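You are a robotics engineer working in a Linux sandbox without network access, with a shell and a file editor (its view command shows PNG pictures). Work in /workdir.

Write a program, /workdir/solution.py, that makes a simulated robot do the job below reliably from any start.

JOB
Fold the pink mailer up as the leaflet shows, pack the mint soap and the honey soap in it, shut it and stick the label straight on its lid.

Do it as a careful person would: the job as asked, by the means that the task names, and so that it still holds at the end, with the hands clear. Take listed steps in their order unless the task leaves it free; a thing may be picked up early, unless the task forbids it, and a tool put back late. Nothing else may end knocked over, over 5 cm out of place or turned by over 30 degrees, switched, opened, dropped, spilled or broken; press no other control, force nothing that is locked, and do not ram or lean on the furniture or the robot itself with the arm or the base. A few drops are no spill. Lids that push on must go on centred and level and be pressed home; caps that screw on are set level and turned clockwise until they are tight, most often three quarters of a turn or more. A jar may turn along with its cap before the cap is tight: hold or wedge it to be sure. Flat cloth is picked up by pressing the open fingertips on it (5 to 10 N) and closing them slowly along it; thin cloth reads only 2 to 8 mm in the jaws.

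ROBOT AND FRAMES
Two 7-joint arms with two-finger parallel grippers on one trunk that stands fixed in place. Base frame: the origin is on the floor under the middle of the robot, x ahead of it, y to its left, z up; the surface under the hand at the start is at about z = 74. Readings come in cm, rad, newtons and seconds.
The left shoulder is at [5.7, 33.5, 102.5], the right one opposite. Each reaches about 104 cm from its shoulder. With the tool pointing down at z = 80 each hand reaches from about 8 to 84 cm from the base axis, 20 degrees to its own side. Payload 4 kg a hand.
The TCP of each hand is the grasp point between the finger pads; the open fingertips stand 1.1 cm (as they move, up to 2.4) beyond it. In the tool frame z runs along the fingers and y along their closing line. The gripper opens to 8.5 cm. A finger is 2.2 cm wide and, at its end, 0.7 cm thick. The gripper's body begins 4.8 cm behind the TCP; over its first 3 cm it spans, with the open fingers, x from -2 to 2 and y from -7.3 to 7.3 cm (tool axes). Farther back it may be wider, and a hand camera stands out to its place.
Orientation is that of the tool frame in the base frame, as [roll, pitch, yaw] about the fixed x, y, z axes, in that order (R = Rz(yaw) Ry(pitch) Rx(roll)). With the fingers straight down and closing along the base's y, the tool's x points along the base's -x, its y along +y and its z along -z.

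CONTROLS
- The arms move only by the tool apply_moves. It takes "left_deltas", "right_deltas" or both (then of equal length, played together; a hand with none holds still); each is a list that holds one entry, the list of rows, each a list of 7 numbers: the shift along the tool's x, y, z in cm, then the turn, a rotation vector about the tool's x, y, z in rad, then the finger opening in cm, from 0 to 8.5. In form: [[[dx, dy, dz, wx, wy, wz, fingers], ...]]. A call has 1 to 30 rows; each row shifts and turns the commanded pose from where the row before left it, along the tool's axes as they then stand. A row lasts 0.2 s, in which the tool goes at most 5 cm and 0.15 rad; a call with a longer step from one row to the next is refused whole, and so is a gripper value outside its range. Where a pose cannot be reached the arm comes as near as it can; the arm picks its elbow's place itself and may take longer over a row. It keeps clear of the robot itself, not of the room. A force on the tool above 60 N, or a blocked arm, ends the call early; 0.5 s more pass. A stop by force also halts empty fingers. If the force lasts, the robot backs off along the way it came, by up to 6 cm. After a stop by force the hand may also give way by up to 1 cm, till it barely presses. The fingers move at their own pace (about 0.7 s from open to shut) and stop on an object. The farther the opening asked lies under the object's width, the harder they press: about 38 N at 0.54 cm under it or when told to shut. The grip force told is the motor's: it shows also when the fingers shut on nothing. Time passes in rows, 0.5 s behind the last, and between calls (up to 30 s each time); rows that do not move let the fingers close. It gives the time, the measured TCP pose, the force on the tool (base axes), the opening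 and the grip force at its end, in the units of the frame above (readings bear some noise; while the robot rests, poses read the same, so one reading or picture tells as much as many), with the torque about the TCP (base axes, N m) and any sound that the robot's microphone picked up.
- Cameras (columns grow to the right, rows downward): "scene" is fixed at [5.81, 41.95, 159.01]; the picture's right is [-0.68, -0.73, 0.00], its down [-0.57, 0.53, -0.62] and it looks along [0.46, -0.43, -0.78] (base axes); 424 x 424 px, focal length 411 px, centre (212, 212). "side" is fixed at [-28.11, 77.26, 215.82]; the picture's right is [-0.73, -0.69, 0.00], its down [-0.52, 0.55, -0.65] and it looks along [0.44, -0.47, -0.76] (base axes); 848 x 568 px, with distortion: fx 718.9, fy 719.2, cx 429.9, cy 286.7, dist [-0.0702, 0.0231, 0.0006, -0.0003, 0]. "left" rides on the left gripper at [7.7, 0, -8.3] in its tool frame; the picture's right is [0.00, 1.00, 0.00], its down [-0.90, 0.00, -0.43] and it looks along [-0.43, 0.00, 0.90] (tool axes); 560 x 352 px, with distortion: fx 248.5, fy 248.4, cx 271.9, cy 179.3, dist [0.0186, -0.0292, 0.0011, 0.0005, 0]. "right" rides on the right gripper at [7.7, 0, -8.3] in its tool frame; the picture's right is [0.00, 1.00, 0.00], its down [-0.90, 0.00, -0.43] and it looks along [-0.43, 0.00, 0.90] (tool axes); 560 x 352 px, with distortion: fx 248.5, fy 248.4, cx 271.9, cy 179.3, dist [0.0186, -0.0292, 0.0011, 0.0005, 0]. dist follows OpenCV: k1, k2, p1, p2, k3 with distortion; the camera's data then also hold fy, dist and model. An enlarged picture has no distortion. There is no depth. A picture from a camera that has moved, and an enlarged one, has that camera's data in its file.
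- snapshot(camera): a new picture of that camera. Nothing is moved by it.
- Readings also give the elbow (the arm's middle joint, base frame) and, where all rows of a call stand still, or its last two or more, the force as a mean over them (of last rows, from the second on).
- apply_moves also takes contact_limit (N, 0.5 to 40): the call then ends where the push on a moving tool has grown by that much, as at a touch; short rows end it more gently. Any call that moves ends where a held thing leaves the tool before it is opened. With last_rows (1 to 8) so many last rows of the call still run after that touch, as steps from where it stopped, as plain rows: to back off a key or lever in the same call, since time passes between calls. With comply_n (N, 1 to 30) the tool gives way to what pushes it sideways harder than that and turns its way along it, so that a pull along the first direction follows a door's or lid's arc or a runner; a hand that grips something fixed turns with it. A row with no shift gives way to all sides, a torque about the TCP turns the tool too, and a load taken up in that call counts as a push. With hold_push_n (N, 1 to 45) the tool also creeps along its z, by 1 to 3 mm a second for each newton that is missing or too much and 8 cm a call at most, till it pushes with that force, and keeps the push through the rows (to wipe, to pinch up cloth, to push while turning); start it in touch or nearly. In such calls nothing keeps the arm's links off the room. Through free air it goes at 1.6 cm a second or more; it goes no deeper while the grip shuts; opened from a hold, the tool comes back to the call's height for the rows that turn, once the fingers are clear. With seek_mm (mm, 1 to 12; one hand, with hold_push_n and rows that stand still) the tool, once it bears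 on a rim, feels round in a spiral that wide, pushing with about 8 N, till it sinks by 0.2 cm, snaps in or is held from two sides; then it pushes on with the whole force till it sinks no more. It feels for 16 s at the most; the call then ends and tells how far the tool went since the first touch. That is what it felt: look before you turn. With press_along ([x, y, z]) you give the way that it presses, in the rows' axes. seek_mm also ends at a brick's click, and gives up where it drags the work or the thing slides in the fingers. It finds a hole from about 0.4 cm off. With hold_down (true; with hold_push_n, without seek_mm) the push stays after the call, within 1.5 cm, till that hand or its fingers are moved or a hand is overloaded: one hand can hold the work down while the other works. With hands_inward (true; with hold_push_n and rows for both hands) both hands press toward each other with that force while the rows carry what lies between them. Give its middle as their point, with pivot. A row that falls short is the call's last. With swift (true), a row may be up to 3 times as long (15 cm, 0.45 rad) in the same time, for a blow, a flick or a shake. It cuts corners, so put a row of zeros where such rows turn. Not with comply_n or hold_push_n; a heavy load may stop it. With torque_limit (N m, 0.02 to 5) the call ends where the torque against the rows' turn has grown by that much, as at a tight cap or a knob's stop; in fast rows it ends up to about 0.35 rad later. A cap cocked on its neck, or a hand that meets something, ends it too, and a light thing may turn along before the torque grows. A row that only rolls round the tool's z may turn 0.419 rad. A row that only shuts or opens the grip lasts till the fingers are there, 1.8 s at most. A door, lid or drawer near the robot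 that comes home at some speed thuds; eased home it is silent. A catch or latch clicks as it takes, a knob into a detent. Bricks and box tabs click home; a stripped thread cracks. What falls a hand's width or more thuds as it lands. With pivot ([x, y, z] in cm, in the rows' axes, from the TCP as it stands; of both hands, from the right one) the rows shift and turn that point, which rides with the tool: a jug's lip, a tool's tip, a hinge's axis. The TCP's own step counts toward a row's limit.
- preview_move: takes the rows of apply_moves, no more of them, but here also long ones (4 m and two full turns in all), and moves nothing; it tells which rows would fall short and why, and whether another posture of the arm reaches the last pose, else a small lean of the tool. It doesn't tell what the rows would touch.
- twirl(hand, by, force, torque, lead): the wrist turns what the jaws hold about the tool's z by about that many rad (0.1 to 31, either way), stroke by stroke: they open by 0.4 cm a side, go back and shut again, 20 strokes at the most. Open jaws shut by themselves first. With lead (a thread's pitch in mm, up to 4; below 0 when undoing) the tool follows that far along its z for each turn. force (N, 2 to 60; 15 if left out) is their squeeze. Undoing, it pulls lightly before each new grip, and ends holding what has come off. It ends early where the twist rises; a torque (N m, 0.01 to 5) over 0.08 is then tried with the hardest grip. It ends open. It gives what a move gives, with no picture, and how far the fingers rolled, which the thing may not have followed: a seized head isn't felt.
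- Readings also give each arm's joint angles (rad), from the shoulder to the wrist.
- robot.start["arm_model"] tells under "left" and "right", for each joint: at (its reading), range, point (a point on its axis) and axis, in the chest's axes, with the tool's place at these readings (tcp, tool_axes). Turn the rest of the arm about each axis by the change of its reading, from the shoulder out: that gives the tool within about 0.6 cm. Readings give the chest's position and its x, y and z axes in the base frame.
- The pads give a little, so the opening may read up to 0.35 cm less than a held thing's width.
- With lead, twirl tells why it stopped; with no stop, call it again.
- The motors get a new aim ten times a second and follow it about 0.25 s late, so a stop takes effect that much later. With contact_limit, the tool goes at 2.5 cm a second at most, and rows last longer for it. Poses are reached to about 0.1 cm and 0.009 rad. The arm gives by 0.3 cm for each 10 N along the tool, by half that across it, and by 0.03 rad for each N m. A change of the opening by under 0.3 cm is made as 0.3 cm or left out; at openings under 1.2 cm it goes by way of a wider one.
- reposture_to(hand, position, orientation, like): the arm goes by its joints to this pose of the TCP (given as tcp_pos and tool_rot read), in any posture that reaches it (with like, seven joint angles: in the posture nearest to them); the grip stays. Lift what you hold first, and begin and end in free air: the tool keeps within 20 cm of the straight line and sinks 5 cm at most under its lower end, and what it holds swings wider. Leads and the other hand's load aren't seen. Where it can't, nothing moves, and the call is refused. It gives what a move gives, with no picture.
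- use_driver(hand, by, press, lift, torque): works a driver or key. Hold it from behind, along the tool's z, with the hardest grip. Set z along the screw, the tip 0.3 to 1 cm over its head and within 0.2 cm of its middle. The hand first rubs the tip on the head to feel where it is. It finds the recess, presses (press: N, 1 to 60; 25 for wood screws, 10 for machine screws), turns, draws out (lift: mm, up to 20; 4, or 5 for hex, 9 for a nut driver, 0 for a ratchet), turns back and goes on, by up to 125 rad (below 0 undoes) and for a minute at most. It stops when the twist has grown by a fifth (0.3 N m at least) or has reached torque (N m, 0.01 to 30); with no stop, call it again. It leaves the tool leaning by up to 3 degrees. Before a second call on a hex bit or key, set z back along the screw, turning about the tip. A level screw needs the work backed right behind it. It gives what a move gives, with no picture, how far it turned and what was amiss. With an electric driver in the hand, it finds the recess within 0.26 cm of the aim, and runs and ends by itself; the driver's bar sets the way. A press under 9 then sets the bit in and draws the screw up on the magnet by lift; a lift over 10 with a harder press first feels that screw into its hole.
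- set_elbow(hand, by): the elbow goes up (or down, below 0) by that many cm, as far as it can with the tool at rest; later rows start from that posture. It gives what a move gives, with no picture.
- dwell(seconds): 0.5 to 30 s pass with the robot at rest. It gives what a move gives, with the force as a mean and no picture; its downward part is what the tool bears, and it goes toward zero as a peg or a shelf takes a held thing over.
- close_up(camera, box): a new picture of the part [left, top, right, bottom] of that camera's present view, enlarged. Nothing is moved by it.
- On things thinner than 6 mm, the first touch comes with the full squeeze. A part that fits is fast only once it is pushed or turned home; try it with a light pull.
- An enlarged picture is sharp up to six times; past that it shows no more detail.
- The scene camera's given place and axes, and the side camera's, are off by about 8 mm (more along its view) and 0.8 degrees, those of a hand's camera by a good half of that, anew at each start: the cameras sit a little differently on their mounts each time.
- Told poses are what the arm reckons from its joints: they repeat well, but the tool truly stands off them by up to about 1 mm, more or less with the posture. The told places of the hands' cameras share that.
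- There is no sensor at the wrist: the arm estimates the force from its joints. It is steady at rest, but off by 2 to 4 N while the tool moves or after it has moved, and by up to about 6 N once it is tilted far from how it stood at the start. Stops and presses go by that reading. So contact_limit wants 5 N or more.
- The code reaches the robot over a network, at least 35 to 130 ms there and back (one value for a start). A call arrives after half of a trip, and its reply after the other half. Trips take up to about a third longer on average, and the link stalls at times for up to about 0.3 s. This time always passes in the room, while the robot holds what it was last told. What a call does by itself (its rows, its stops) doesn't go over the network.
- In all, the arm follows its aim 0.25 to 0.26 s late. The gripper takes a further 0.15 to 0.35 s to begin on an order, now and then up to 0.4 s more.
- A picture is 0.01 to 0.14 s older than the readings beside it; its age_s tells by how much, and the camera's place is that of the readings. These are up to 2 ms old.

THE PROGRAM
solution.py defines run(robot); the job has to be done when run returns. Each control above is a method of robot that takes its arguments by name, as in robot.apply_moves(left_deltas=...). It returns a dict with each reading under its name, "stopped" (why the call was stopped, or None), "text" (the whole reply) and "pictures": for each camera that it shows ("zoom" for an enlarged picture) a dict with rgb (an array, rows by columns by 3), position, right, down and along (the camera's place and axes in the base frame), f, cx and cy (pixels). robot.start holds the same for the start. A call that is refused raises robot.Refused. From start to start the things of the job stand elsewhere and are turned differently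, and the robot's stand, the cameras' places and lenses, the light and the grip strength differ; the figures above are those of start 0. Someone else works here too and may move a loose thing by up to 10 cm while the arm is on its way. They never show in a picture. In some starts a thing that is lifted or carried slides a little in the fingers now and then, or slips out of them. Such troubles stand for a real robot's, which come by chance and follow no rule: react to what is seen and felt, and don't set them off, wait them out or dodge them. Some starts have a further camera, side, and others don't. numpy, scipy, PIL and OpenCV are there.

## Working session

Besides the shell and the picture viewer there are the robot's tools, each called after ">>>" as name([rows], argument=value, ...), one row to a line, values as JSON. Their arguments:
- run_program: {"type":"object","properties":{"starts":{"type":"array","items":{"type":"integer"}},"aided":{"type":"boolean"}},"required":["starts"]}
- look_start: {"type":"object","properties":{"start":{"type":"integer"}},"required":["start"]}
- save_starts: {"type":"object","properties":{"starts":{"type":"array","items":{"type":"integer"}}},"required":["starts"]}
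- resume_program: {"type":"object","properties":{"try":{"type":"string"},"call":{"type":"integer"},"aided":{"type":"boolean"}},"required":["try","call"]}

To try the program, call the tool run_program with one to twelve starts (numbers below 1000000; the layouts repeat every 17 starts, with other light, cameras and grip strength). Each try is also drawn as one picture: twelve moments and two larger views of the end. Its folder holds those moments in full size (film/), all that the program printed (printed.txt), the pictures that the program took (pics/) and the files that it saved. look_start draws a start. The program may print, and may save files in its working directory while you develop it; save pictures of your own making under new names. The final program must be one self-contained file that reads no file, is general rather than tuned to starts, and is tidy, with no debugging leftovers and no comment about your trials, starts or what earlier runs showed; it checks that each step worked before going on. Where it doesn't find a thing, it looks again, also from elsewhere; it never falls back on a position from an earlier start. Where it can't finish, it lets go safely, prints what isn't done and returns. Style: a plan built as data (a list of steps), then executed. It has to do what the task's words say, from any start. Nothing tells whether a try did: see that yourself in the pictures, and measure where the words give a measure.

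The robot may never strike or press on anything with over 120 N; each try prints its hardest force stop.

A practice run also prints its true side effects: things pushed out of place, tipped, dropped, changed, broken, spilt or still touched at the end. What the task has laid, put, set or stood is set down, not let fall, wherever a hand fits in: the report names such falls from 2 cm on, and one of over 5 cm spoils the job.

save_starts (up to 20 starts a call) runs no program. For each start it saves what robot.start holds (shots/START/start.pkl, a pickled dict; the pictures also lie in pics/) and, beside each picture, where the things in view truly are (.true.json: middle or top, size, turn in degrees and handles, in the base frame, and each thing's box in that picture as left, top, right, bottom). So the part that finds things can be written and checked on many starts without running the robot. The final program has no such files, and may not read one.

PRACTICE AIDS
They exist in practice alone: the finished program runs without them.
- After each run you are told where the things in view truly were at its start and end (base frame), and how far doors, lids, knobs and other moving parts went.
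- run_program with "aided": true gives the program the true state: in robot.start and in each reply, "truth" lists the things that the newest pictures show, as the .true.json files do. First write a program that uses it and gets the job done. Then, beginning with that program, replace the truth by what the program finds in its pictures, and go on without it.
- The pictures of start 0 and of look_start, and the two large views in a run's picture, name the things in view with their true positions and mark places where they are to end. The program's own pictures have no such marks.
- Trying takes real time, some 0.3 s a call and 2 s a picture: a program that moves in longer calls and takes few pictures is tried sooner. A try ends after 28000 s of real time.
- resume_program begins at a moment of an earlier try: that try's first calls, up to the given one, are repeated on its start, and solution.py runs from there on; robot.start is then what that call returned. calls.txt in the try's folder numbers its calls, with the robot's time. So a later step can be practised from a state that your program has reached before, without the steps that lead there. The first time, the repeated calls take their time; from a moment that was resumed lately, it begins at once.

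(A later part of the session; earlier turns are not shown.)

>>> run_program(starts=[312,313,314,315,316,317])

```text
start 312: the program ran to its end; ended at 835 s after 446 calls; force stops 0; side effects: none; picture: runs/076_start312/film.png
truly, at the start (base frame, cm): pink mailer middle [41.4, -3.6, 74.1], turned -86.0 degrees; mint soap middle [46.0, 29.6, 75.0], turned 86.0 degrees; pink mailer inside top [41.8, -3.6, 74.2], turned -86.0 degrees; honey soap middle [32.3, 27.3, 75.0], turned -114.0 degrees; label middle [57.8, -23.7, 81.5], turned -65.0 degrees; pink mailer right back ear middle [49.6, -14.0, 74.1], turned to 0.0 degrees (shut 90.0, open 0.0); label stand middle [60.9, -22.2, 77.7], turned -65.0 degrees; pink mailer right lid wing middle [57.4, -12.9, 74.1], turned to 0.0 degrees (shut 90.0, open 0.0); pink mailer right outer wall middle [42.1, -15.5, 74.1], turned to -0.0 degrees (shut 90.0, open 0.0); pink mailer right wall top middle [42.3, -18.5, 74.1], turned to -0.0 degrees (shut 90.0, open 0.0); pink mailer back wall middle [49.1, -3.1, 74.1], turned to -0.0 degrees (shut 90.0, open 0.0); pink mailer right inner wall middle [42.5, -21.4, 74.1], turned to -0.0 degrees (shut 90.0, open 0.0); pink mailer lid middle [56.6, -2.6, 74.1], turned to -0.0 degrees (shut 90.0, open 0.0); pink mailer tuck flap middle [63.9, -2.1, 74.1], turned to -0.0 degrees (shut 90.0, open 0.0); pink mailer left inner wall middle [40.2, 14.3, 74.1], turned to -0.0 degrees (shut 90.0, open 0.0); pink mailer right front ear middle [34.6, -15.0, 74.1], turned to -0.0 degrees (shut 90.0, open 0.0)
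truly, at the end (base frame, cm): pink mailer middle [48.8, 13.7, 74.1], turned -89.0 degrees; mint soap middle [49.1, 18.3, 75.2], turned -1.0 degrees; pink mailer inside top [49.2, 13.7, 74.2], turned -89.0 degrees; honey soap middle [49.2, 11.7, 75.2], turned 1.0 degrees; label middle [48.7, 11.6, 79.6], turned -90.0 degrees; pink mailer left wall top middle [48.6, 22.6, 79.7], turned to 88.7 degrees (shut 90.0, open 0.0); pink mailer right wall top middle [49.0, 4.8, 79.7], turned to 88.8 degrees (shut 90.0, open 0.0); label stand middle [60.9, -22.2, 77.7], turned -65.0 degrees; pink mailer left outer wall middle [48.6, 22.8, 76.9], turned to 89.5 degrees (shut 90.0, open 0.0); pink mailer left lid wing middle [48.7, 22.0, 77.4], turned to 88.9 degrees (shut 90.0, open 0.0); pink mailer right outer wall middle [49.0, 4.6, 76.9], turned to 89.5 degrees (shut 90.0, open 0.0); pink mailer left back ear middle [51.4, 22.6, 76.7], turned to 89.4 degrees (shut 90.0, open 0.0); pink mailer right lid wing middle [49.0, 5.4, 77.4], turned to 89.0 degrees (shut 90.0, open 0.0); pink mailer left inner wall middle [48.7, 22.3, 77.0], turned to 90.5 degrees (shut 90.0, open 0.0); pink mailer right back ear middle [51.8, 4.9, 76.7], turned to 89.4 degrees (shut 90.0, open 0.0); pink mailer right inner wall middle [49.0, 5.1, 77.0], turned to 90.5 degrees (shut 90.0, open 0.0)
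truly, parts that move: pink mailer right back ear turns from 90 (shut) to 0 (open) degrees: 0 at the start, -22.9 to 155.9 on the way, 89.4 at the end; pink mailer right lid wing turns from 90 (shut) to 0 (open) degrees: 0 at the start, 0 to 167.4 on the way, 89 at the end; pink mailer right outer wall turns from 90 (shut) to 0 (open) degrees: -0 at the start, -0 to 90.4 on the way, 89.5 at the end; pink mailer right wall top turns from 90 (shut) to 0 (open) degrees: -0 at the start, -0 to 103.2 on the way, 88.8 at the end; pink mailer back wall turns from 90 (shut) to 0 (open) degrees: -0 at the start, -0 to 150.2 on the way, 91 at the end; pink mailer right inner wall turns from 90 (shut) to 0 (open) degrees: -0 at the start, -0 to 106.6 on the way, 90.5 at the end; pink mailer lid turns from 90 (shut) to 0 (open) degrees: -0 at the start, -2.7 to 91.5 on the way, 91.5 at the end; pink mailer tuck flap turns from 90 (shut) to 0 (open) degrees: -0 at the start, -0 to 111 on the way, 88 at the end
The mailer is folded, packed, shut and labelled.

start 313: the program ran to its end; ended at 875 s after 436 calls; force stops 0; side effects: none; picture: runs/076_start313/film.png
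truly, at the start (base frame, cm): pink mailer middle [38.7, -14.4, 74.1], turned -127.0 degrees; mint soap middle [35.8, 31.9, 75.0], turned -43.0 degrees; pink mailer inside top [39.0, -14.7, 74.2], turned -127.0 degrees; honey soap middle [62.0, 18.3, 75.0], turned 121.0 degrees; label middle [43.6, -42.1, 81.5], turned -116.0 degrees; pink mailer right lid wing middle [44.8, -31.9, 74.1], turned to 0.0 degrees (shut 90.0, open 0.0); label stand middle [46.7, -43.7, 77.7], turned -116.0 degrees; pink mailer right back ear middle [38.1, -27.7, 74.1], turned to 0.0 degrees (shut 90.0, open 0.0); pink mailer lid middle [50.9, -23.6, 74.1], turned to -0.0 degrees (shut 90.0, open 0.0); pink mailer back wall middle [44.8, -19.1, 74.1], turned to -0.0 degrees (shut 90.0, open 0.0); pink mailer tuck flap middle [56.7, -28.0, 74.1], turned to -0.0 degrees (shut 90.0, open 0.0); pink mailer right outer wall middle [31.5, -24.0, 74.1], turned to -0.0 degrees (shut 90.0, open 0.0); pink mailer right wall top middle [29.7, -26.4, 74.1], turned to -0.0 degrees (shut 90.0, open 0.0); pink mailer left inner wall middle [49.4, -0.1, 74.1], turned to -0.0 degrees (shut 90.0, open 0.0); pink mailer right inner wall middle [27.9, -28.7, 74.1], turned to -0.0 degrees (shut 90.0, open 0.0); pink mailer left wall top middle [47.6, -2.5, 74.1], turned to -0.0 degrees (shut 90.0, open 0.0)
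truly, at the end (base frame, cm): pink mailer middle [48.4, -3.3, 74.1], turned -91.0 degrees; mint soap middle [48.9, 1.3, 75.2], turned 177.0 degrees; pink mailer inside top [48.8, -3.3, 74.2], turned -91.0 degrees; honey soap middle [48.7, -5.3, 75.2], turned 179.0 degrees; label middle [48.2, -5.5, 79.6], turned -92.0 degrees; pink mailer left wall top middle [48.6, 5.6, 79.7], turned to 88.2 degrees (shut 90.0, open 0.0); pink mailer right wall top middle [48.3, -12.1, 79.7], turned to 88.5 degrees (shut 90.0, open 0.0); pink mailer left outer wall middle [48.6, 5.8, 76.9], turned to 89.5 degrees (shut 90.0, open 0.0); pink mailer left lid wing middle [48.6, 5.0, 77.4], turned to 89.0 degrees (shut 90.0, open 0.0); pink mailer right outer wall middle [48.3, -12.4, 76.9], turned to 89.5 degrees (shut 90.0, open 0.0); pink mailer right lid wing middle [48.3, -11.5, 77.4], turned to 89.0 degrees (shut 90.0, open 0.0); pink mailer right back ear middle [51.0, -12.2, 76.7], turned to 89.4 degrees (shut 90.0, open 0.0); pink mailer left back ear middle [51.3, 5.5, 76.7], turned to 89.4 degrees (shut 90.0, open 0.0); pink mailer left inner wall middle [48.6, 5.3, 77.0], turned to 91.1 degrees (shut 90.0, open 0.0); pink mailer right inner wall middle [48.3, -11.8, 77.0], turned to 90.7 degrees (shut 90.0, open 0.0); pink mailer left front ear middle [45.8, 5.6, 76.7], turned to 89.4 degrees (shut 90.0, open 0.0)
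truly, parts that move: pink mailer right lid wing turns from 90 (shut) to 0 (open) degrees: 0 at the start, 0 to 165.4 on the way, 89 at the end; pink mailer right back ear turns from 90 (shut) to 0 (open) degrees: 0 at the start, -26.5 to 155.4 on the way, 89.4 at the end; pink mailer lid turns from 90 (shut) to 0 (open) degrees: -0 at the start, -2.7 to 91.5 on the way, 91.5 at the end; pink mailer back wall turns from 90 (shut) to 0 (open) degrees: -0 at the start, -0 to 151.4 on the way, 91 at the end; pink mailer tuck flap turns from 90 (shut) to 0 (open) degrees: -0 at the start, -0 to 113.1 on the way, 88 at the end; pink mailer right outer wall turns from 90 (shut) to 0 (open) degrees: -0 at the start, -0 to 90.4 on the way, 89.5 at the end; pink mailer right wall top turns from 90 (shut) to 0 (open) degrees: -0 at the start, -0 to 100.8 on the way, 88.5 at the end; pink mailer left inner wall turns from 90 (shut) to 0 (open) degrees: -0 at the start, -0 to 106.2 on the way, 91.1 at the end
pack the honey soap: the honey soap is not in the hand
The mailer is folded, packed, shut and labelled.

start 314: the program ran to its end; ended at 974 s after 496 calls; force stops 0; side effects: none; picture: runs/076_start314/film.png
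truly, at the start (base frame, cm): pink mailer middle [40.3, 3.2, 74.1], turned -92.0 degrees; mint soap middle [58.4, 30.7, 75.0], turned -158.0 degrees; pink mailer inside top [40.7, 3.2, 74.2], turned -92.0 degrees; honey soap middle [47.1, 41.4, 75.0], turned -120.0 degrees; label middle [51.1, -24.7, 81.5], turned -98.0 degrees; pink mailer right back ear middle [47.5, -8.0, 74.1], turned to 0.0 degrees (shut 90.0, open 0.0); pink mailer right outer wall middle [39.9, -8.7, 74.1], turned to -0.0 degrees (shut 90.0, open 0.0); pink mailer back wall middle [48.0, 3.0, 74.1], turned to -0.0 degrees (shut 90.0, open 0.0); pink mailer right wall top middle [39.8, -11.7, 74.1], turned to -0.0 degrees (shut 90.0, open 0.0); pink mailer right lid wing middle [55.4, -7.6, 74.1], turned to 0.0 degrees (shut 90.0, open 0.0); pink mailer right inner wall middle [39.7, -14.7, 74.1], turned to -0.0 degrees (shut 90.0, open 0.0); pink mailer lid middle [55.6, 2.7, 74.1], turned to -0.0 degrees (shut 90.0, open 0.0); pink mailer right front ear middle [32.4, -7.5, 74.1], turned to -0.0 degrees (shut 90.0, open 0.0); pink mailer front wall middle [32.6, 3.4, 74.1], turned to 0.0 degrees (shut 90.0, open 0.0); pink mailer tuck flap middle [62.9, 2.5, 74.1], turned to -0.0 degrees (shut 90.0, open 0.0); pink mailer left back ear middle [48.2, 13.9, 74.1], turned to 0.0 degrees (shut 90.0, open 0.0)
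truly, at the end (base frame, cm): pink mailer middle [48.7, 11.1, 74.1], turned -89.0 degrees; mint soap middle [49.1, 15.5, 75.2], turned 177.0 degrees; pink mailer inside top [49.1, 11.1, 74.2], turned -89.0 degrees; honey soap middle [49.0, 8.9, 75.2], turned -179.0 degrees; label middle [48.6, 8.8, 79.6], turned -90.0 degrees; pink mailer left wall top middle [48.5, 19.9, 79.7], turned to 87.6 degrees (shut 90.0, open 0.0); pink mailer right wall top middle [48.9, 2.2, 79.7], turned to 88.3 degrees (shut 90.0, open 0.0); label stand middle [54.6, -25.2, 77.7], turned -98.0 degrees; pink mailer left outer wall middle [48.5, 20.2, 76.9], turned to 89.5 degrees (shut 90.0, open 0.0); pink mailer left lid wing middle [48.6, 19.3, 77.4], turned to 89.0 degrees (shut 90.0, open 0.0); pink mailer left back ear middle [51.3, 20.0, 76.7], turned to 89.4 degrees (shut 90.0, open 0.0); pink mailer right outer wall middle [48.9, 1.9, 76.9], turned to 89.5 degrees (shut 90.0, open 0.0); pink mailer right lid wing middle [48.9, 2.8, 77.4], turned to 89.0 degrees (shut 90.0, open 0.0); pink mailer left inner wall middle [48.5, 19.6, 77.0], turned to 91.7 degrees (shut 90.0, open 0.0); pink mailer right back ear middle [51.6, 2.2, 76.7], turned to 89.4 degrees (shut 90.0, open 0.0); pink mailer right inner wall middle [48.9, 2.5, 77.0], turned to 91.0 degrees (shut 90.0, open 0.0)
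truly, parts that move: pink mailer right back ear turns from 90 (shut) to 0 (open) degrees: 0 at the start, -24 to 153.7 on the way, 89.4 at the end; pink mailer right outer wall turns from 90 (shut) to 0 (open) degrees: -0 at the start, -0 to 90.4 on the way, 89.5 at the end; pink mailer back wall turns from 90 (shut) to 0 (open) degrees: -0 at the start, -0 to 150.6 on the way, 91 at the end; pink mailer right wall top turns from 90 (shut) to 0 (open) degrees: -0 at the start, -0 to 103.3 on the way, 88.3 at the end; pink mailer right lid wing turns from 90 (shut) to 0 (open) degrees: 0 at the start, 0 to 165.4 on the way, 89 at the end; pink mailer right inner wall turns from 90 (shut) to 0 (open) degrees: -0 at the start, -0 to 106.4 on the way, 91 at the end; pink mailer lid turns from 90 (shut) to 0 (open) degrees: -0 at the start, -2.8 to 91.5 on the way, 91.5 at the end; pink mailer right front ear turns from 90 (shut) to 0 (open) degrees: -0 at the start, -5.4 to 160.7 on the way, 89.4 at the end
The mailer is folded, packed, shut and labelled.

start 315: the program ran to its end; ended at 903 s after 461 calls; force stops 0; side effects: none; picture: runs/076_start315/film.png
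truly, at the start (base frame, cm): pink mailer middle [43.5, -0.4, 74.1], turned -150.0 degrees; mint soap middle [48.1, 23.7, 75.0], turned -151.0 degrees; pink mailer inside top [43.7, -0.7, 74.2], turned -150.0 degrees; honey soap middle [37.5, 18.0, 75.0], turned 16.0 degrees; label middle [40.8, -40.8, 81.5], turned -72.0 degrees; pink mailer tuck flap middle [54.7, -20.0, 74.1], turned to -0.0 degrees (shut 90.0, open 0.0); label stand middle [44.2, -39.7, 77.7], turned -72.0 degrees; pink mailer lid middle [51.1, -13.7, 74.1], turned to -0.0 degrees (shut 90.0, open 0.0); pink mailer right lid wing middle [42.1, -18.9, 74.1], turned to 0.0 degrees (shut 90.0, open 0.0); pink mailer left lid wing middle [60.1, -8.7, 74.1], turned to 0.0 degrees (shut 90.0, open 0.0); mailer leaflet middle [74.6, -7.7, 87.3], turned -87.0 degrees; pink mailer back wall middle [47.3, -7.1, 74.1], turned to -0.0 degrees (shut 90.0, open 0.0); pink mailer right back ear middle [37.7, -12.3, 74.1], turned to 0.0 degrees (shut 90.0, open 0.0); pink mailer left front ear middle [49.3, 11.6, 74.1], turned to -0.0 degrees (shut 90.0, open 0.0); pink mailer left back ear middle [56.8, -1.5, 74.1], turned to 0.0 degrees (shut 90.0, open 0.0); pink mailer front wall middle [39.7, 6.3, 74.1], turned to 0.0 degrees (shut 90.0, open 0.0)
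truly, at the end (base frame, cm): pink mailer middle [48.8, -3.2, 74.1], turned -90.0 degrees; mint soap middle [49.2, 1.3, 75.2], turned 178.0 degrees; pink mailer inside top [49.2, -3.2, 74.2], turned -90.0 degrees; honey soap middle [48.9, -5.3, 75.2], turned 180.0 degrees; label middle [48.7, -5.4, 79.6], turned -92.0 degrees; pink mailer left wall top middle [48.9, 5.7, 79.7], turned to 88.5 degrees (shut 90.0, open 0.0); pink mailer right wall top middle [48.8, -12.1, 79.7], turned to 88.7 degrees (shut 90.0, open 0.0); pink mailer left outer wall middle [48.9, 5.9, 76.9], turned to 89.5 degrees (shut 90.0, open 0.0); pink mailer left lid wing middle [48.9, 5.1, 77.4], turned to 89.0 degrees (shut 90.0, open 0.0); label stand middle [44.2, -39.7, 77.7], turned -72.0 degrees; pink mailer right outer wall middle [48.8, -12.3, 76.9], turned to 89.5 degrees (shut 90.0, open 0.0); pink mailer right lid wing middle [48.8, -11.5, 77.4], turned to 89.0 degrees (shut 90.0, open 0.0); pink mailer left back ear middle [51.6, 5.6, 76.7], turned to 89.4 degrees (shut 90.0, open 0.0); pink mailer left inner wall middle [48.9, 5.4, 77.0], turned to 90.7 degrees (shut 90.0, open 0.0); pink mailer right back ear middle [51.5, -12.1, 76.7], turned to 89.4 degrees (shut 90.0, open 0.0); pink mailer right inner wall middle [48.8, -11.8, 77.0], turned to 90.5 degrees (shut 90.0, open 0.0)
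truly, parts that move: pink mailer tuck flap turns from 90 (shut) to 0 (open) degrees: -0 at the start, -0 to 113.3 on the way, 88 at the end; pink mailer lid turns from 90 (shut) to 0 (open) degrees: -0 at the start, -2.5 to 91.5 on the way, 91.5 at the end; pink mailer right lid wing turns from 90 (shut) to 0 (open) degrees: 0 at the start, 0 to 165.1 on the way, 89 at the end; pink mailer left lid wing turns from 90 (shut) to 0 (open) degrees: 0 at the start, -0.4 to 165.2 on the way, 89 at the end; pink mailer back wall turns from 90 (shut) to 0 (open) degrees: -0 at the start, -0 to 150.4 on the way, 91 at the end; pink mailer right back ear turns from 90 (shut) to 0 (open) degrees: 0 at the start, -23.4 to 154.2 on the way, 89.4 at the end; pink mailer left front ear turns from 90 (shut) to 0 (open) degrees: -0 at the start, -5.2 to 160 on the way, 89.4 at the end; pink mailer left back ear turns from 90 (shut) to 0 (open) degrees: 0 at the start, -23.4 to 156.3 on the way, 89.4 at the end
The mailer is folded, packed, shut and labelled.

start 316: the program ran to its end; ended at 827 s after 445 calls; force stops 0; side effects: none; picture: runs/076_start316/film.png
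truly, at the start (base frame, cm): pink mailer middle [45.1, -16.0, 74.1], turned -133.0 degrees; mint soap middle [41.3, 14.2, 75.0], turned -117.0 degrees; pink mailer inside top [45.4, -16.3, 74.2], turned -133.0 degrees; honey soap middle [67.8, 13.5, 75.0], turned -68.0 degrees; label middle [51.1, -43.4, 81.5], turned -118.0 degrees; pink mailer right lid wing middle [49.2, -34.1, 74.1], turned to 0.0 degrees (shut 90.0, open 0.0); pink mailer lid middle [56.3, -26.5, 74.1], turned to -0.0 degrees (shut 90.0, open 0.0); pink mailer right back ear middle [43.1, -29.2, 74.1], turned to 0.0 degrees (shut 90.0, open 0.0); label stand middle [54.2, -45.1, 77.7], turned -118.0 degrees; pink mailer tuck flap middle [61.5, -31.5, 74.1], turned to -0.0 degrees (shut 90.0, open 0.0); pink mailer back wall middle [50.7, -21.3, 74.1], turned to -0.0 degrees (shut 90.0, open 0.0); pink mailer left inner wall middle [57.4, -3.0, 74.1], turned to -0.0 degrees (shut 90.0, open 0.0); pink mailer left front ear middle [47.2, -2.9, 74.1], turned to -0.0 degrees (shut 90.0, open 0.0); pink mailer right outer wall middle [37.0, -24.7, 74.1], turned to -0.0 degrees (shut 90.0, open 0.0); pink mailer left lid wing middle [63.4, -19.1, 74.1], turned to 0.0 degrees (shut 90.0, open 0.0); pink mailer right wall top middle [34.9, -26.9, 74.1], turned to -0.0 degrees (shut 90.0, open 0.0)
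truly, at the end (base frame, cm): pink mailer middle [48.9, -3.3, 74.1], turned -92.0 degrees; mint soap middle [49.4, 1.1, 75.2], turned 176.0 degrees; pink mailer inside top [49.3, -3.3, 74.2], turned -92.0 degrees; honey soap middle [48.9, -5.4, 75.2], turned -2.0 degrees; label middle [48.7, -5.5, 79.6], turned -94.0 degrees; pink mailer left wall top middle [49.3, 5.5, 79.7], turned to 88.4 degrees (shut 90.0, open 0.0); pink mailer right wall top middle [48.6, -12.2, 79.7], turned to 87.5 degrees (shut 90.0, open 0.0); pink mailer left outer wall middle [49.3, 5.8, 76.9], turned to 89.5 degrees (shut 90.0, open 0.0); pink mailer left lid wing middle [49.3, 4.9, 77.4], turned to 89.0 degrees (shut 90.0, open 0.0); pink mailer right outer wall middle [48.6, -12.4, 76.9], turned to 89.5 degrees (shut 90.0, open 0.0); pink mailer right lid wing middle [48.6, -11.6, 77.4], turned to 89.0 degrees (shut 90.0, open 0.0); pink mailer right back ear middle [51.3, -12.3, 76.7], turned to 89.4 degrees (shut 90.0, open 0.0); pink mailer left inner wall middle [49.3, 5.2, 77.0], turned to 90.9 degrees (shut 90.0, open 0.0); pink mailer left back ear middle [52.0, 5.4, 76.7], turned to 89.4 degrees (shut 90.0, open 0.0); pink mailer right inner wall middle [48.6, -11.9, 77.0], turned to 91.7 degrees (shut 90.0, open 0.0); pink mailer left front ear middle [46.5, 5.6, 76.7], turned to 89.4 degrees (shut 90.0, open 0.0)
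truly, parts that move: pink mailer right lid wing turns from 90 (shut) to 0 (open) degrees: 0 at the start, 0 to 166.1 on the way, 89 at the end; pink mailer lid turns from 90 (shut) to 0 (open) degrees: -0 at the start, -2.4 to 91.5 on the way, 91.5 at the end; pink mailer right back ear turns from 90 (shut) to 0 (open) degrees: 0 at the start, -24.3 to 156.5 on the way, 89.4 at the end; pink mailer tuck flap turns from 90 (shut) to 0 (open) degrees: -0 at the start, -0 to 112.4 on the way, 88 at the end; pink mailer back wall turns from 90 (shut) to 0 (open) degrees: -0 at the start, -0 to 150.7 on the way, 91 at the end; pink mailer left inner wall turns from 90 (shut) to 0 (open) degrees: -0 at the start, -0 to 106.3 on the way, 90.9 at the end; pink mailer left front ear turns from 90 (shut) to 0 (open) degrees: -0 at the start, -4.9 to 161.5 on the way, 89.4 at the end; pink mailer right outer wall turns from 90 (shut) to 0 (open) degrees: -0 at the start, -0 to 90 on the way, 89.5 at the end
The mailer is folded, packed, shut and labelled.

start 317: the program ran to its end; ended at 908 s after 472 calls; force stops 0; side effects: none; picture: runs/076_start317/film.png
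truly, at the start (base frame, cm): pink mailer middle [39.3, 5.2, 74.1], turned -171.0 degrees; mint soap middle [46.4, 37.5, 75.0], turned 132.0 degrees; pink mailer inside top [39.3, 4.8, 74.2], turned -171.0 degrees; honey soap middle [34.1, 30.2, 75.0], turned -157.0 degrees; label middle [29.7, -28.9, 81.5], turned -70.0 degrees; pink mailer back wall middle [40.5, -2.4, 74.1], turned to -0.0 degrees (shut 90.0, open 0.0); pink mailer right back ear middle [29.7, -4.0, 74.1], turned to 0.0 degrees (shut 90.0, open 0.0); pink mailer lid middle [41.7, -9.9, 74.1], turned to -0.0 degrees (shut 90.0, open 0.0); pink mailer right lid wing middle [31.6, -11.7, 74.1], turned to 0.0 degrees (shut 90.0, open 0.0); pink mailer right outer wall middle [27.5, 3.2, 74.1], turned to -0.0 degrees (shut 90.0, open 0.0); pink mailer left back ear middle [51.3, -0.5, 74.1], turned to 0.0 degrees (shut 90.0, open 0.0); pink mailer right wall top middle [24.5, 2.7, 74.1], turned to -0.0 degrees (shut 90.0, open 0.0); pink mailer tuck flap middle [42.9, -17.1, 74.1], turned to -0.0 degrees (shut 90.0, open 0.0); pink mailer left lid wing middle [51.9, -8.4, 74.1], turned to 0.0 degrees (shut 90.0, open 0.0); pink mailer front wall middle [38.0, 12.7, 74.1], turned to 0.0 degrees (shut 90.0, open 0.0); pink mailer right inner wall middle [21.6, 2.3, 74.1], turned to -0.0 degrees (shut 90.0, open 0.0)
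truly, at the end (base frame, cm): pink mailer middle [48.7, 8.1, 74.1], turned -91.0 degrees; mint soap middle [49.3, 12.7, 75.2], turned 176.0 degrees; pink mailer inside top [49.1, 8.1, 74.2], turned -91.0 degrees; honey soap middle [48.8, 6.1, 75.2], turned -1.0 degrees; label middle [48.5, 5.9, 79.6], turned -89.0 degrees; pink mailer right wall top middle [48.5, -0.8, 79.7], turned to 88.9 degrees (shut 90.0, open 0.0); pink mailer left wall top middle [48.8, 17.0, 79.7], turned to 88.3 degrees (shut 90.0, open 0.0); pink mailer right outer wall middle [48.5, -1.0, 76.9], turned to 89.5 degrees (shut 90.0, open 0.0); pink mailer right lid wing middle [48.6, -0.2, 77.4], turned to 88.9 degrees (shut 90.0, open 0.0); pink mailer left outer wall middle [48.8, 17.2, 76.9], turned to 89.5 degrees (shut 90.0, open 0.0); pink mailer left lid wing middle [48.8, 16.4, 77.4], turned to 89.0 degrees (shut 90.0, open 0.0); pink mailer right inner wall middle [48.5, -0.5, 77.0], turned to 90.3 degrees (shut 90.0, open 0.0); pink mailer left back ear middle [51.6, 16.9, 76.7], turned to 89.4 degrees (shut 90.0, open 0.0); pink mailer left inner wall middle [48.8, 16.7, 77.0], turned to 90.9 degrees (shut 90.0, open 0.0); pink mailer right front ear middle [45.7, -0.7, 76.7], turned to 89.4 degrees (shut 90.0, open 0.0); pink mailer left front ear middle [46.0, 17.0, 76.7], turned to 89.4 degrees (shut 90.0, open 0.0)
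truly, parts that move: pink mailer back wall turns from 90 (shut) to 0 (open) degrees: -0 at the start, -0.1 to 150.7 on the way, 91 at the end; pink mailer right back ear turns from 90 (shut) to 0 (open) degrees: 0 at the start, -24.3 to 156 on the way, 89.4 at the end; pink mailer lid turns from 90 (shut) to 0 (open) degrees: -0 at the start, -2.5 to 91.5 on the way, 91.5 at the end; pink mailer right lid wing turns from 90 (shut) to 0 (open) degrees: 0 at the start, 0 to 166.6 on the way, 88.9 at the end; pink mailer right outer wall turns from 90 (shut) to 0 (open) degrees: -0 at the start, -0 to 89.9 on the way, 89.5 at the end; pink mailer left back ear turns from 90 (shut) to 0 (open) degrees: 0 at the start, -24.3 to 156.1 on the way, 89.4 at the end; pink mailer right wall top turns from 90 (shut) to 0 (open) degrees: -0 at the start, -0 to 101.9 on the way, 88.9 at the end; pink mailer tuck flap turns from 90 (shut) to 0 (open) degrees: -0 at the start, -0 to 113.8 on the way, 88 at the end
pack the honey soap: the honey soap has moved
The mailer is folded, packed, shut and labelled.
```

>>> run_program(starts=[318,319,320,321,322])

```text
start 318: the program ran to its end; ended at 849 s after 461 calls; force stops 0; side effects: none; picture: runs/077_start318/film.png
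truly, at the start (base frame, cm): pink mailer middle [50.7, 1.3, 74.1], turned 178.0 degrees; mint soap middle [51.0, 21.1, 75.0], turned -113.0 degrees; pink mailer inside top [50.7, 0.9, 74.2], turned 178.0 degrees; honey soap middle [63.9, 22.3, 75.0], turned -167.0 degrees; label middle [58.9, -34.9, 81.5], turned -92.0 degrees; pink mailer tuck flap middle [50.0, -21.2, 74.1], turned to -0.0 degrees (shut 90.0, open 0.0); pink mailer lid middle [50.2, -14.0, 74.1], turned to -0.0 degrees (shut 90.0, open 0.0); pink mailer left lid wing middle [60.5, -14.4, 74.1], turned to 0.0 degrees (shut 90.0, open 0.0); pink mailer right lid wing middle [39.9, -13.7, 74.1], turned to 0.0 degrees (shut 90.0, open 0.0); pink mailer back wall middle [50.4, -6.4, 74.1], turned to -0.0 degrees (shut 90.0, open 0.0); label stand middle [62.4, -35.0, 77.7], turned -92.0 degrees; pink mailer front wall middle [50.9, 9.0, 74.1], turned to 0.0 degrees (shut 90.0, open 0.0); pink mailer left back ear middle [61.4, -6.5, 74.1], turned to 0.0 degrees (shut 90.0, open 0.0); pink mailer right back ear middle [39.5, -5.9, 74.1], turned to 0.0 degrees (shut 90.0, open 0.0); pink mailer right front ear middle [39.9, 9.2, 74.1], turned to -0.0 degrees (shut 90.0, open 0.0); pink mailer left front ear middle [61.9, 8.5, 74.1], turned to -0.0 degrees (shut 90.0, open 0.0)
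truly, at the end (base frame, cm): pink mailer middle [48.8, 1.1, 74.1], turned -89.0 degrees; mint soap middle [49.0, 5.7, 75.2], turned 178.0 degrees; pink mailer inside top [49.2, 1.1, 74.2], turned -89.0 degrees; honey soap middle [48.9, -0.9, 75.2], turned -179.0 degrees; label middle [48.7, -1.2, 79.6], turned -90.0 degrees; pink mailer left wall top middle [48.6, 9.9, 79.7], turned to 88.4 degrees (shut 90.0, open 0.0); pink mailer right wall top middle [48.9, -7.8, 79.7], turned to 88.4 degrees (shut 90.0, open 0.0); pink mailer left outer wall middle [48.6, 10.2, 76.9], turned to 89.5 degrees (shut 90.0, open 0.0); pink mailer left lid wing middle [48.6, 9.3, 77.4], turned to 89.0 degrees (shut 90.0, open 0.0); pink mailer right outer wall middle [48.9, -8.0, 76.9], turned to 89.5 degrees (shut 90.0, open 0.0); pink mailer right lid wing middle [48.9, -7.2, 77.4], turned to 89.0 degrees (shut 90.0, open 0.0); pink mailer left back ear middle [51.4, 10.0, 76.7], turned to 89.4 degrees (shut 90.0, open 0.0); pink mailer left inner wall middle [48.6, 9.6, 77.0], turned to 90.8 degrees (shut 90.0, open 0.0); pink mailer right back ear middle [51.6, -7.8, 76.7], turned to 89.4 degrees (shut 90.0, open 0.0); pink mailer right inner wall middle [48.9, -7.5, 77.0], turned to 90.8 degrees (shut 90.0, open 0.0); label stand middle [62.4, -35.0, 77.7], turned -92.0 degrees
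truly, parts that move: pink mailer tuck flap turns from 90 (shut) to 0 (open) degrees: -0 at the start, -0 to 112.3 on the way, 88 at the end; pink mailer lid turns from 90 (shut) to 0 (open) degrees: -0 at the start, -2.5 to 91.5 on the way, 91.5 at the end; pink mailer left lid wing turns from 90 (shut) to 0 (open) degrees: 0 at the start, -0.5 to 165.1 on the way, 89 at the end; pink mailer right lid wing turns from 90 (shut) to 0 (open) degrees: 0 at the start, 0 to 166.9 on the way, 89 at the end; pink mailer back wall turns from 90 (shut) to 0 (open) degrees: -0 at the start, -0.1 to 150 on the way, 91 at the end; pink mailer front wall turns from 90 (shut) to 0 (open) degrees: 0 at the start, 0 to 140.4 on the way, 89.4 at the end; pink mailer left back ear turns from 90 (shut) to 0 (open) degrees: 0 at the start, -22.2 to 156.3 on the way, 89.4 at the end; pink mailer right back ear turns from 90 (shut) to 0 (open) degrees: 0 at the start, -22.2 to 157.2 on the way, 89.4 at the end
The mailer is folded, packed, shut and labelled.

start 319: the program ran to its end; ended at 868 s after 468 calls; force stops 0; side effects: none; picture: runs/077_start319/film.png
truly, at the start (base frame, cm): pink mailer middle [45.2, 0.6, 74.1], turned -23.0 degrees; mint soap middle [37.2, 32.9, 75.0], turned -110.0 degrees; pink mailer inside top [45.4, 1.0, 74.2], turned -23.0 degrees; honey soap middle [59.7, 40.5, 75.0], turned 107.0 degrees; label middle [41.8, -31.9, 81.5], turned -79.0 degrees; pink mailer right front ear middle [52.3, -10.6, 74.1], turned to -0.0 degrees (shut 90.0, open 0.0); pink mailer right outer wall middle [56.2, -4.0, 74.1], turned to -0.0 degrees (shut 90.0, open 0.0); pink mailer right wall top middle [58.9, -5.2, 74.1], turned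 to -0.0 degrees (shut 90.0, open 0.0); pink mailer right inner wall middle [61.7, -6.4, 74.1], turned to -0.0 degrees (shut 90.0, open 0.0); pink mailer front wall middle [42.2, -6.4, 74.1], turned to 0.0 degrees (shut 90.0, open 0.0); label stand middle [45.2, -31.2, 77.7], turned -79.0 degrees; pink mailer left lid wing middle [41.7, 18.8, 74.1], turned to 0.0 degrees (shut 90.0, open 0.0); pink mailer tuck flap middle [54.0, 21.4, 74.1], turned to -0.0 degrees (shut 90.0, open 0.0); pink mailer right back ear middle [58.2, 3.3, 74.1], turned to 0.0 degrees (shut 90.0, open 0.0); pink mailer lid middle [51.2, 14.7, 74.1], turned to -0.0 degrees (shut 90.0, open 0.0); pink mailer back wall middle [48.2, 7.7, 74.1], turned to -0.0 degrees (shut 90.0, open 0.0)
truly, at the end (base frame, cm): pink mailer middle [49.0, 5.0, 74.1], turned -86.0 degrees; mint soap middle [49.2, 9.4, 75.2], turned 1.0 degrees; pink mailer inside top [49.4, 5.0, 74.2], turned -86.0 degrees; honey soap middle [49.3, 2.7, 75.2], turned -178.0 degrees; label middle [48.9, 2.6, 79.6], turned -88.0 degrees; pink mailer right wall top middle [49.5, -3.9, 79.7], turned to 89.2 degrees (shut 90.0, open 0.0); pink mailer left wall top middle [48.4, 13.8, 79.7], turned to 88.9 degrees (shut 90.0, open 0.0); label stand middle [45.2, -31.2, 77.7], turned -79.0 degrees; pink mailer right outer wall middle [49.6, -4.1, 76.9], turned to 89.5 degrees (shut 90.0, open 0.0); pink mailer right lid wing middle [49.5, -3.3, 77.4], turned to 88.9 degrees (shut 90.0, open 0.0); pink mailer left outer wall middle [48.4, 14.0, 76.9], turned to 89.5 degrees (shut 90.0, open 0.0); pink mailer left back ear middle [51.2, 14.0, 76.7], turned to 89.4 degrees (shut 90.0, open 0.0); pink mailer left lid wing middle [48.5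, 13.2, 77.4], turned to 89.9 degrees (shut 90.0, open 0.0); pink mailer right inner wall middle [49.5, -3.6, 77.0], turned to 90.0 degrees (shut 90.0, open 0.0); pink mailer left inner wall middle [48.5, 13.5, 77.0], turned to 90.4 degrees (shut 90.0, open 0.0); pink mailer right back ear middle [52.3, -3.7, 76.7], turned to 89.4 degrees (shut 90.0, open 0.0)
truly, parts that move: pink mailer right front ear turns from 90 (shut) to 0 (open) degrees: -0 at the start, -5.8 to 161 on the way, 89.4 at the end; pink mailer right outer wall turns from 90 (shut) to 0 (open) degrees: -0 at the start, -0 to 90.1 on the way, 89.5 at the end; pink mailer right wall top turns from 90 (shut) to 0 (open) degrees: -0 at the start, -0 to 102.5 on the way, 89.2 at the end; pink mailer right inner wall turns from 90 (shut) to 0 (open) degrees: -0 at the start, -0 to 106 on the way, 90 at the end; pink mailer front wall turns from 90 (shut) to 0 (open) degrees: 0 at the start, 0 to 140.5 on the way, 89.5 at the end; pink mailer left lid wing turns from 90 (shut) to 0 (open) degrees: 0 at the start, -0.4 to 167 on the way, 89.9 at the end; pink mailer tuck flap turns from 90 (shut) to 0 (open) degrees: -0 at the start, -0 to 113.1 on the way, 88 at the end; pink mailer right back ear turns from 90 (shut) to 0 (open) degrees: 0 at the start, -24 to 153.4 on the way, 89.4 at the end
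pack the honey soap: the honey soap is not in the hand
The mailer is folded, packed, shut and labelled.

start 320: the program ran to its end; ended at 904 s after 482 calls; force stops 0; side effects: none; picture: runs/077_start320/film.png
truly, at the start (base frame, cm): pink mailer middle [49.8, -8.3, 74.1], turned 76.0 degrees; mint soap middle [42.0, 32.8, 75.0], turned -119.0 degrees; pink mailer inside top [49.4, -8.2, 74.2], turned 76.0 degrees; honey soap middle [31.1, 14.2, 75.0], turned 26.0 degrees; label middle [39.2, -32.6, 81.5], turned -122.0 degrees; label stand middle [42.2, -34.5, 77.7], turned -122.0 degrees; pink mailer left inner wall middle [45.3, -25.7, 74.1], turned to -0.0 degrees (shut 90.0, open 0.0); pink mailer left front ear middle [54.4, -20.8, 74.1], turned to -0.0 degrees (shut 90.0, open 0.0); pink mailer left wall top middle [46.1, -22.8, 74.1], turned to -0.0 degrees (shut 90.0, open 0.0); pink mailer left outer wall middle [46.8, -19.9, 74.1], turned to -0.0 degrees (shut 90.0, open 0.0); pink mailer left back ear middle [39.8, -17.1, 74.1], turned to 0.0 degrees (shut 90.0, open 0.0); pink mailer right back ear middle [45.2, 4.1, 74.1], turned to 0.0 degrees (shut 90.0, open 0.0); pink mailer right lid wing middle [37.4, 5.5, 74.1], turned to 0.0 degrees (shut 90.0, open 0.0); pink mailer right inner wall middle [54.2, 9.0, 74.1], turned to -0.0 degrees (shut 90.0, open 0.0); pink mailer front wall middle [57.2, -10.2, 74.1], turned to 0.0 degrees (shut 90.0, open 0.0); pink mailer right wall top middle [53.5, 6.1, 74.1], turned to -0.0 degrees (shut 90.0, open 0.0)
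truly, at the end (base frame, cm): pink mailer middle [48.8, 1.5, 74.1], turned -92.0 degrees; mint soap middle [49.1, 6.1, 75.2], turned 175.0 degrees; pink mailer inside top [49.2, 1.5, 74.2], turned -92.0 degrees; honey soap middle [48.9, -0.5, 75.2], turned 179.0 degrees; label middle [48.5, -0.7, 79.6], turned -92.0 degrees; pink mailer left wall top middle [49.0, 10.4, 79.7], turned to 89.6 degrees (shut 90.0, open 0.0); pink mailer right wall top middle [48.5, -7.4, 79.7], turned to 89.8 degrees (shut 90.0, open 0.0); pink mailer left outer wall middle [49.0, 10.6, 76.9], turned to 89.5 degrees (shut 90.0, open 0.0); pink mailer left lid wing middle [49.0, 9.8, 77.4], turned to 88.9 degrees (shut 90.0, open 0.0); pink mailer right outer wall middle [48.5, -7.6, 76.9], turned to 89.5 degrees (shut 90.0, open 0.0); pink mailer right lid wing middle [48.6, -6.8, 77.4], turned to 88.9 degrees (shut 90.0, open 0.0); pink mailer right back ear middle [51.3, -7.5, 76.7], turned to 89.4 degrees (shut 90.0, open 0.0); pink mailer left back ear middle [51.8, 10.3, 76.7], turned to 89.4 degrees (shut 90.0, open 0.0); label stand middle [42.2, -34.5, 77.7], turned -122.0 degrees; pink mailer left inner wall middle [49.0, 10.1, 77.0], turned to 89.7 degrees (shut 90.0, open 0.0); pink mailer right inner wall middle [48.5, -7.1, 77.0], turned to 89.5 degrees (shut 90.0, open 0.0)
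truly, parts that move: pink mailer left inner wall turns from 90 (shut) to 0 (open) degrees: -0 at the start, -0 to 97.2 on the way, 89.7 at the end; pink mailer left front ear turns from 90 (shut) to 0 (open) degrees: -0 at the start, -9 to 158.7 on the way, 89.4 at the end; pink mailer left wall top turns from 90 (shut) to 0 (open) degrees: -0 at the start, -0 to 102.7 on the way, 89.6 at the end; pink mailer left outer wall turns from 90 (shut) to 0 (open) degrees: -0 at the start, -0.1 to 90.3 on the way, 89.5 at the end; pink mailer left back ear turns from 90 (shut) to 0 (open) degrees: 0 at the start, -21.8 to 158 on the way, 89.4 at the end; pink mailer right back ear turns from 90 (shut) to 0 (open) degrees: 0 at the start, -21.8 to 154.4 on the way, 89.4 at the end; pink mailer right lid wing turns from 90 (shut) to 0 (open) degrees: 0 at the start, 0 to 165.4 on the way, 88.9 at the end; pink mailer right inner wall turns from 90 (shut) to 0 (open) degrees: -0 at the start, -0 to 97.6 on the way, 89.5 at the end
The mailer is folded, packed, shut and labelled.

start 321: the program ran to its end; ended at 925 s after 499 calls; force stops 0; side effects: none; picture: runs/077_start321/film.png
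truly, at the start (base frame, cm): pink mailer middle [51.6, 0.8, 74.1], turned 80.0 degrees; mint soap middle [42.3, 26.6, 75.0], turned 62.0 degrees; pink mailer inside top [51.3, 0.9, 74.2], turned 80.0 degrees; honey soap middle [32.5, 27.8, 75.0], turned 88.0 degrees; label middle [36.2, -31.2, 81.5], turned -100.0 degrees; pink mailer left back ear middle [42.3, -8.7, 74.1], turned to 0.0 degrees (shut 90.0, open 0.0); pink mailer left outer wall middle [49.5, -10.9, 74.1], turned to -0.0 degrees (shut 90.0, open 0.0); pink mailer left wall top middle [49.0, -13.9, 74.1], turned to -0.0 degrees (shut 90.0, open 0.0); pink mailer left inner wall middle [48.5, -16.8, 74.1], turned to -0.0 degrees (shut 90.0, open 0.0); pink mailer left lid wing middle [34.7, -6.6, 74.1], turned to 0.0 degrees (shut 90.0, open 0.0); pink mailer right inner wall middle [54.8, 18.4, 74.1], turned to -0.0 degrees (shut 90.0, open 0.0); pink mailer left front ear middle [57.1, -11.3, 74.1], turned to -0.0 degrees (shut 90.0, open 0.0); pink mailer back wall middle [44.1, 2.2, 74.1], turned to -0.0 degrees (shut 90.0, open 0.0); pink mailer right wall top middle [54.3, 15.5, 74.1], turned to -0.0 degrees (shut 90.0, open 0.0); pink mailer right back ear middle [46.2, 12.9, 74.1], turned to 0.0 degrees (shut 90.0, open 0.0); pink mailer right lid wing middle [38.3, 13.7, 74.1], turned to 0.0 degrees (shut 90.0, open 0.0)
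truly, at the end (base frame, cm): pink mailer middle [48.3, 4.2, 74.1], turned -92.0 degrees; mint soap middle [48.7, 8.8, 75.2], turned -4.0 degrees; pink mailer inside top [48.7, 4.2, 74.2], turned -92.0 degrees; honey soap middle [48.5, 2.3, 75.2], turned -2.0 degrees; label middle [48.1, 2.0, 79.6], turned -93.0 degrees; pink mailer left wall top middle [48.6, 13.1, 79.7], turned to 89.0 degrees (shut 90.0, open 0.0); pink mailer right wall top middle [48.1, -4.7, 79.7], turned to 88.9 degrees (shut 90.0, open 0.0); pink mailer left outer wall middle [48.6, 13.3, 76.9], turned to 89.5 degrees (shut 90.0, open 0.0); pink mailer left lid wing middle [48.6, 12.5, 77.4], turned to 88.9 degrees (shut 90.0, open 0.0); pink mailer right outer wall middle [48.1, -4.9, 76.9], turned to 89.5 degrees (shut 90.0, open 0.0); pink mailer right lid wing middle [48.1, -4.1, 77.4], turned to 89.0 degrees (shut 90.0, open 0.0); pink mailer right back ear middle [50.8, -4.7, 76.7], turned to 89.4 degrees (shut 90.0, open 0.0); pink mailer left inner wall middle [48.6, 12.8, 77.0], turned to 90.2 degrees (shut 90.0, open 0.0); pink mailer left back ear middle [51.4, 13.0, 76.7], turned to 89.4 degrees (shut 90.0, open 0.0); pink mailer right inner wall middle [48.1, -4.4, 77.0], turned to 90.4 degrees (shut 90.0, open 0.0); pink mailer left front ear middle [45.8, 13.2, 76.7], turned to 89.4 degrees (shut 90.0, open 0.0)
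truly, parts that move: pink mailer left back ear turns from 90 (shut) to 0 (open) degrees: 0 at the start, -22.4 to 154.4 on the way, 89.4 at the end; pink mailer left outer wall turns from 90 (shut) to 0 (open) degrees: -0 at the start, -0.1 to 90 on the way, 89.5 at the end; pink mailer left wall top turns from 90 (shut) to 0 (open) degrees: -0 at the start, -0 to 102.1 on the way, 89 at the end; pink mailer left inner wall turns from 90 (shut) to 0 (open) degrees: -0 at the start, -0 to 106.3 on the way, 90.2 at the end; pink mailer left lid wing turns from 90 (shut) to 0 (open) degrees: 0 at the start, -0.5 to 163.2 on the way, 88.9 at the end; pink mailer right inner wall turns from 90 (shut) to 0 (open) degrees: -0 at the start, -0 to 105.6 on the way, 90.4 at the end; pink mailer left front ear turns from 90 (shut) to 0 (open) degrees: -0 at the start, -5.5 to 161.5 on the way, 89.4 at the end; pink mailer back wall turns from 90 (shut) to 0 (open) degrees: -0 at the start, -0.1 to 150.1 on the way, 91 at the end
The mailer is folded, packed, shut and labelled.

start 322: the program ran to its end; ended at 784 s after 425 calls; force stops 0; side effects: none; picture: runs/077_start322/film.png
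truly, at the start (base frame, cm): pink mailer middle [33.2, -3.3, 74.1], turned -92.0 degrees; mint soap middle [42.4, 30.4, 75.0], turned 71.0 degrees; pink mailer inside top [33.6, -3.3, 74.2], turned -92.0 degrees; honey soap middle [54.8, 16.3, 75.0], turned 30.0 degrees; label middle [43.1, -35.7, 81.5], turned -75.0 degrees; pink mailer right lid wing middle [48.2, -14.2, 74.1], turned to 0.0 degrees (shut 90.0, open 0.0); pink mailer right back ear middle [40.3, -14.5, 74.1], turned to 0.0 degrees (shut 90.0, open 0.0); pink mailer lid middle [48.5, -3.8, 74.1], turned to -0.0 degrees (shut 90.0, open 0.0); pink mailer tuck flap middle [55.8, -4.1, 74.1], turned to -0.0 degrees (shut 90.0, open 0.0); label stand middle [46.5, -34.8, 77.7], turned -75.0 degrees; pink mailer back wall middle [40.9, -3.6, 74.1], turned to -0.0 degrees (shut 90.0, open 0.0); pink mailer right wall top middle [32.7, -18.2, 74.1], turned to -0.0 degrees (shut 90.0, open 0.0); pink mailer right outer wall middle [32.8, -15.2, 74.1], turned to -0.0 degrees (shut 90.0, open 0.0); pink mailer left lid wing middle [49.0, 6.5, 74.1], turned to 0.0 degrees (shut 90.0, open 0.0); pink mailer right inner wall middle [32.6, -21.1, 74.1], turned to -0.0 degrees (shut 90.0, open 0.0); mailer leaflet middle [73.3, 0.4, 87.3], turned -96.0 degrees
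truly, at the end (base frame, cm): pink mailer middle [49.1, 1.0, 74.1], turned -92.0 degrees; mint soap middle [49.5, 5.6, 75.2], turned -4.0 degrees; pink mailer inside top [49.5, 1.0, 74.2], turned -92.0 degrees; honey soap middle [49.1, -0.9, 75.2], turned -2.0 degrees; label middle [49.0, -1.1, 79.6], turned -94.0 degrees; pink mailer left wall top middle [49.4, 9.9, 79.7], turned to 88.2 degrees (shut 90.0, open 0.0); pink mailer right wall top middle [48.7, -7.9, 79.7], turned to 88.6 degrees (shut 90.0, open 0.0); label stand middle [46.5, -34.8, 77.7], turned -75.0 degrees; pink mailer left outer wall middle [49.4, 10.1, 76.9], turned to 89.5 degrees (shut 90.0, open 0.0); pink mailer left lid wing middle [49.4, 9.3, 77.4], turned to 89.0 degrees (shut 90.0, open 0.0); pink mailer right outer wall middle [48.7, -8.1, 76.9], turned to 89.5 degrees (shut 90.0, open 0.0); pink mailer right lid wing middle [48.7, -7.3, 77.4], turned to 89.0 degrees (shut 90.0, open 0.0); pink mailer right back ear middle [51.4, -8.0, 76.7], turned to 89.4 degrees (shut 90.0, open 0.0); pink mailer left inner wall middle [49.4, 9.6, 77.0], turned to 91.1 degrees (shut 90.0, open 0.0); pink mailer left back ear middle [52.1, 9.8, 76.7], turned to 89.4 degrees (shut 90.0, open 0.0); pink mailer right inner wall middle [48.7, -7.6, 77.0], turned to 90.6 degrees (shut 90.0, open 0.0)
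truly, parts that move: pink mailer right lid wing turns from 90 (shut) to 0 (open) degrees: 0 at the start, 0 to 167.1 on the way, 89 at the end; pink mailer right back ear turns from 90 (shut) to 0 (open) degrees: 0 at the start, -22.7 to 157.6 on the way, 89.4 at the end; pink mailer lid turns from 90 (shut) to 0 (open) degrees: -0 at the start, -2.3 to 91.5 on the way, 91.5 at the end; pink mailer tuck flap turns from 90 (shut) to 0 (open) degrees: -0 at the start, -0 to 112.9 on the way, 88 at the end; pink mailer back wall turns from 90 (shut) to 0 (open) degrees: -0 at the start, -0 to 150.2 on the way, 91 at the end; pink mailer right wall top turns from 90 (shut) to 0 (open) degrees: -0 at the start, -0 to 103 on the way, 88.6 at the end; pink mailer right outer wall turns from 90 (shut) to 0 (open) degrees: -0 at the start, -0 to 90.4 on the way, 89.5 at the end; pink mailer left lid wing turns from 90 (shut) to 0 (open) degrees: 0 at the start, -0.6 to 164.1 on the way, 89 at the end
The mailer is folded, packed, shut and labelled.
```

```bash
cd /workdir; python3 - <<'EOF'
import glob,cv2,numpy as np,os
ims=[]
for d in sorted(glob.glob('runs/07[567]_*'),key=lambda d:d[-3:]):
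    fs=sorted(glob.glob(d+'/pics/*_right.png'),key=lambda f:int(os.path.basename(f).split('_')[0]))
    im=cv2.imread(fs[-1])[20:200,220:420]; im=cv2.resize(im,(200,180)).copy(); cv2.putText(im,d[-3:],(4,172),0,0.6,(255,255,255),2); ims.append(im)
while len(ims)%6: ims.append(ims[0]*0)
cv2.imwrite('pics/m.png',np.vstack([np.hstack(ims[i:i+6]) for i in range(0,len(ims),6)]))
EOF
head -3 runs/076_start313/calls.txt; grep -il 'stop\|left the tool\|thud' runs/07[567]_*/calls.txt; md5sum solution.py; for d in runs/07[567]_*; do cmp -s $d/solution.py solution.py || echo "differs $d"; done
```

```text
1 3.0 s reposture_to
2 6.0 s reposture_to
3 7.2 s apply_moves
54e0f5a0ffde8309b2f8123c5449dc8d  solution.py
```

View /workdir/pics/m.png

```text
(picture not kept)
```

```bash
cd /workdir && md5sum solution.py dev/clean_075.py && python3 -m py_compile solution.py && echo compiles; grep -nE '^(import|from) ' solution.py; echo "leftovers: $(grep -cE 'truth|pickle|open\(|imwrite|hooks|TODO|debug|start [0-9]' solution.py)"
for d in runs/07[567]_*; do echo "${d: -3} dwells: $(grep dwell $d/calls.txt | awk '{printf "%s ", $1}')"; done; grep -v 'The mailer is folded' runs/07[567]_*/printed.txt
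```

```text
54e0f5a0ffde8309b2f8123c5449dc8d  solution.py
54e0f5a0ffde8309b2f8123c5449dc8d  dev/clean_075.py
compiles
9:import math
10:from collections import namedtuple
11:from contextlib import contextmanager, suppress
12:from functools import partial
14:import cv2
15:import numpy as np
16:from scipy.spatial.transform import Rotation
leftovers: 0
306 dwells: 85 111 154 158 183 187 
307 dwells: 84 110 153 157 182 186 
308 dwells: 68 94 137 141 166 170 
309 dwells: 85 111 154 158 183 187 
310 dwells: 119 145 188 192 217 221 
311 dwells: 83 112 138 180 184 209 213 
312 dwells: 84 110 153 157 182 186 
313 dwells: 53 79 122 126 151 155 
314 dwells: 68 94 137 141 166 170 195 199 
315 dwells: 100 126 169 173 198 202 
316 dwells: 84 110 153 157 182 186 
317 dwells: 96 122 165 169 194 198 
318 dwells: 100 126 169 173 198 202 
319 dwells: 86 112 155 159 184 188 
320 dwells: 119 145 188 192 217 221 
321 dwells: 134 160 203 207 232 236 
322 dwells: 68 94 137 141 166 170 
runs/076_start313/printed.txt:pack the honey soap: the honey soap is not in the hand
runs/076_start317/printed.txt:pack the honey soap: the honey soap has moved
runs/077_start319/printed.txt:pack the honey soap: the honey soap is not in the hand
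```

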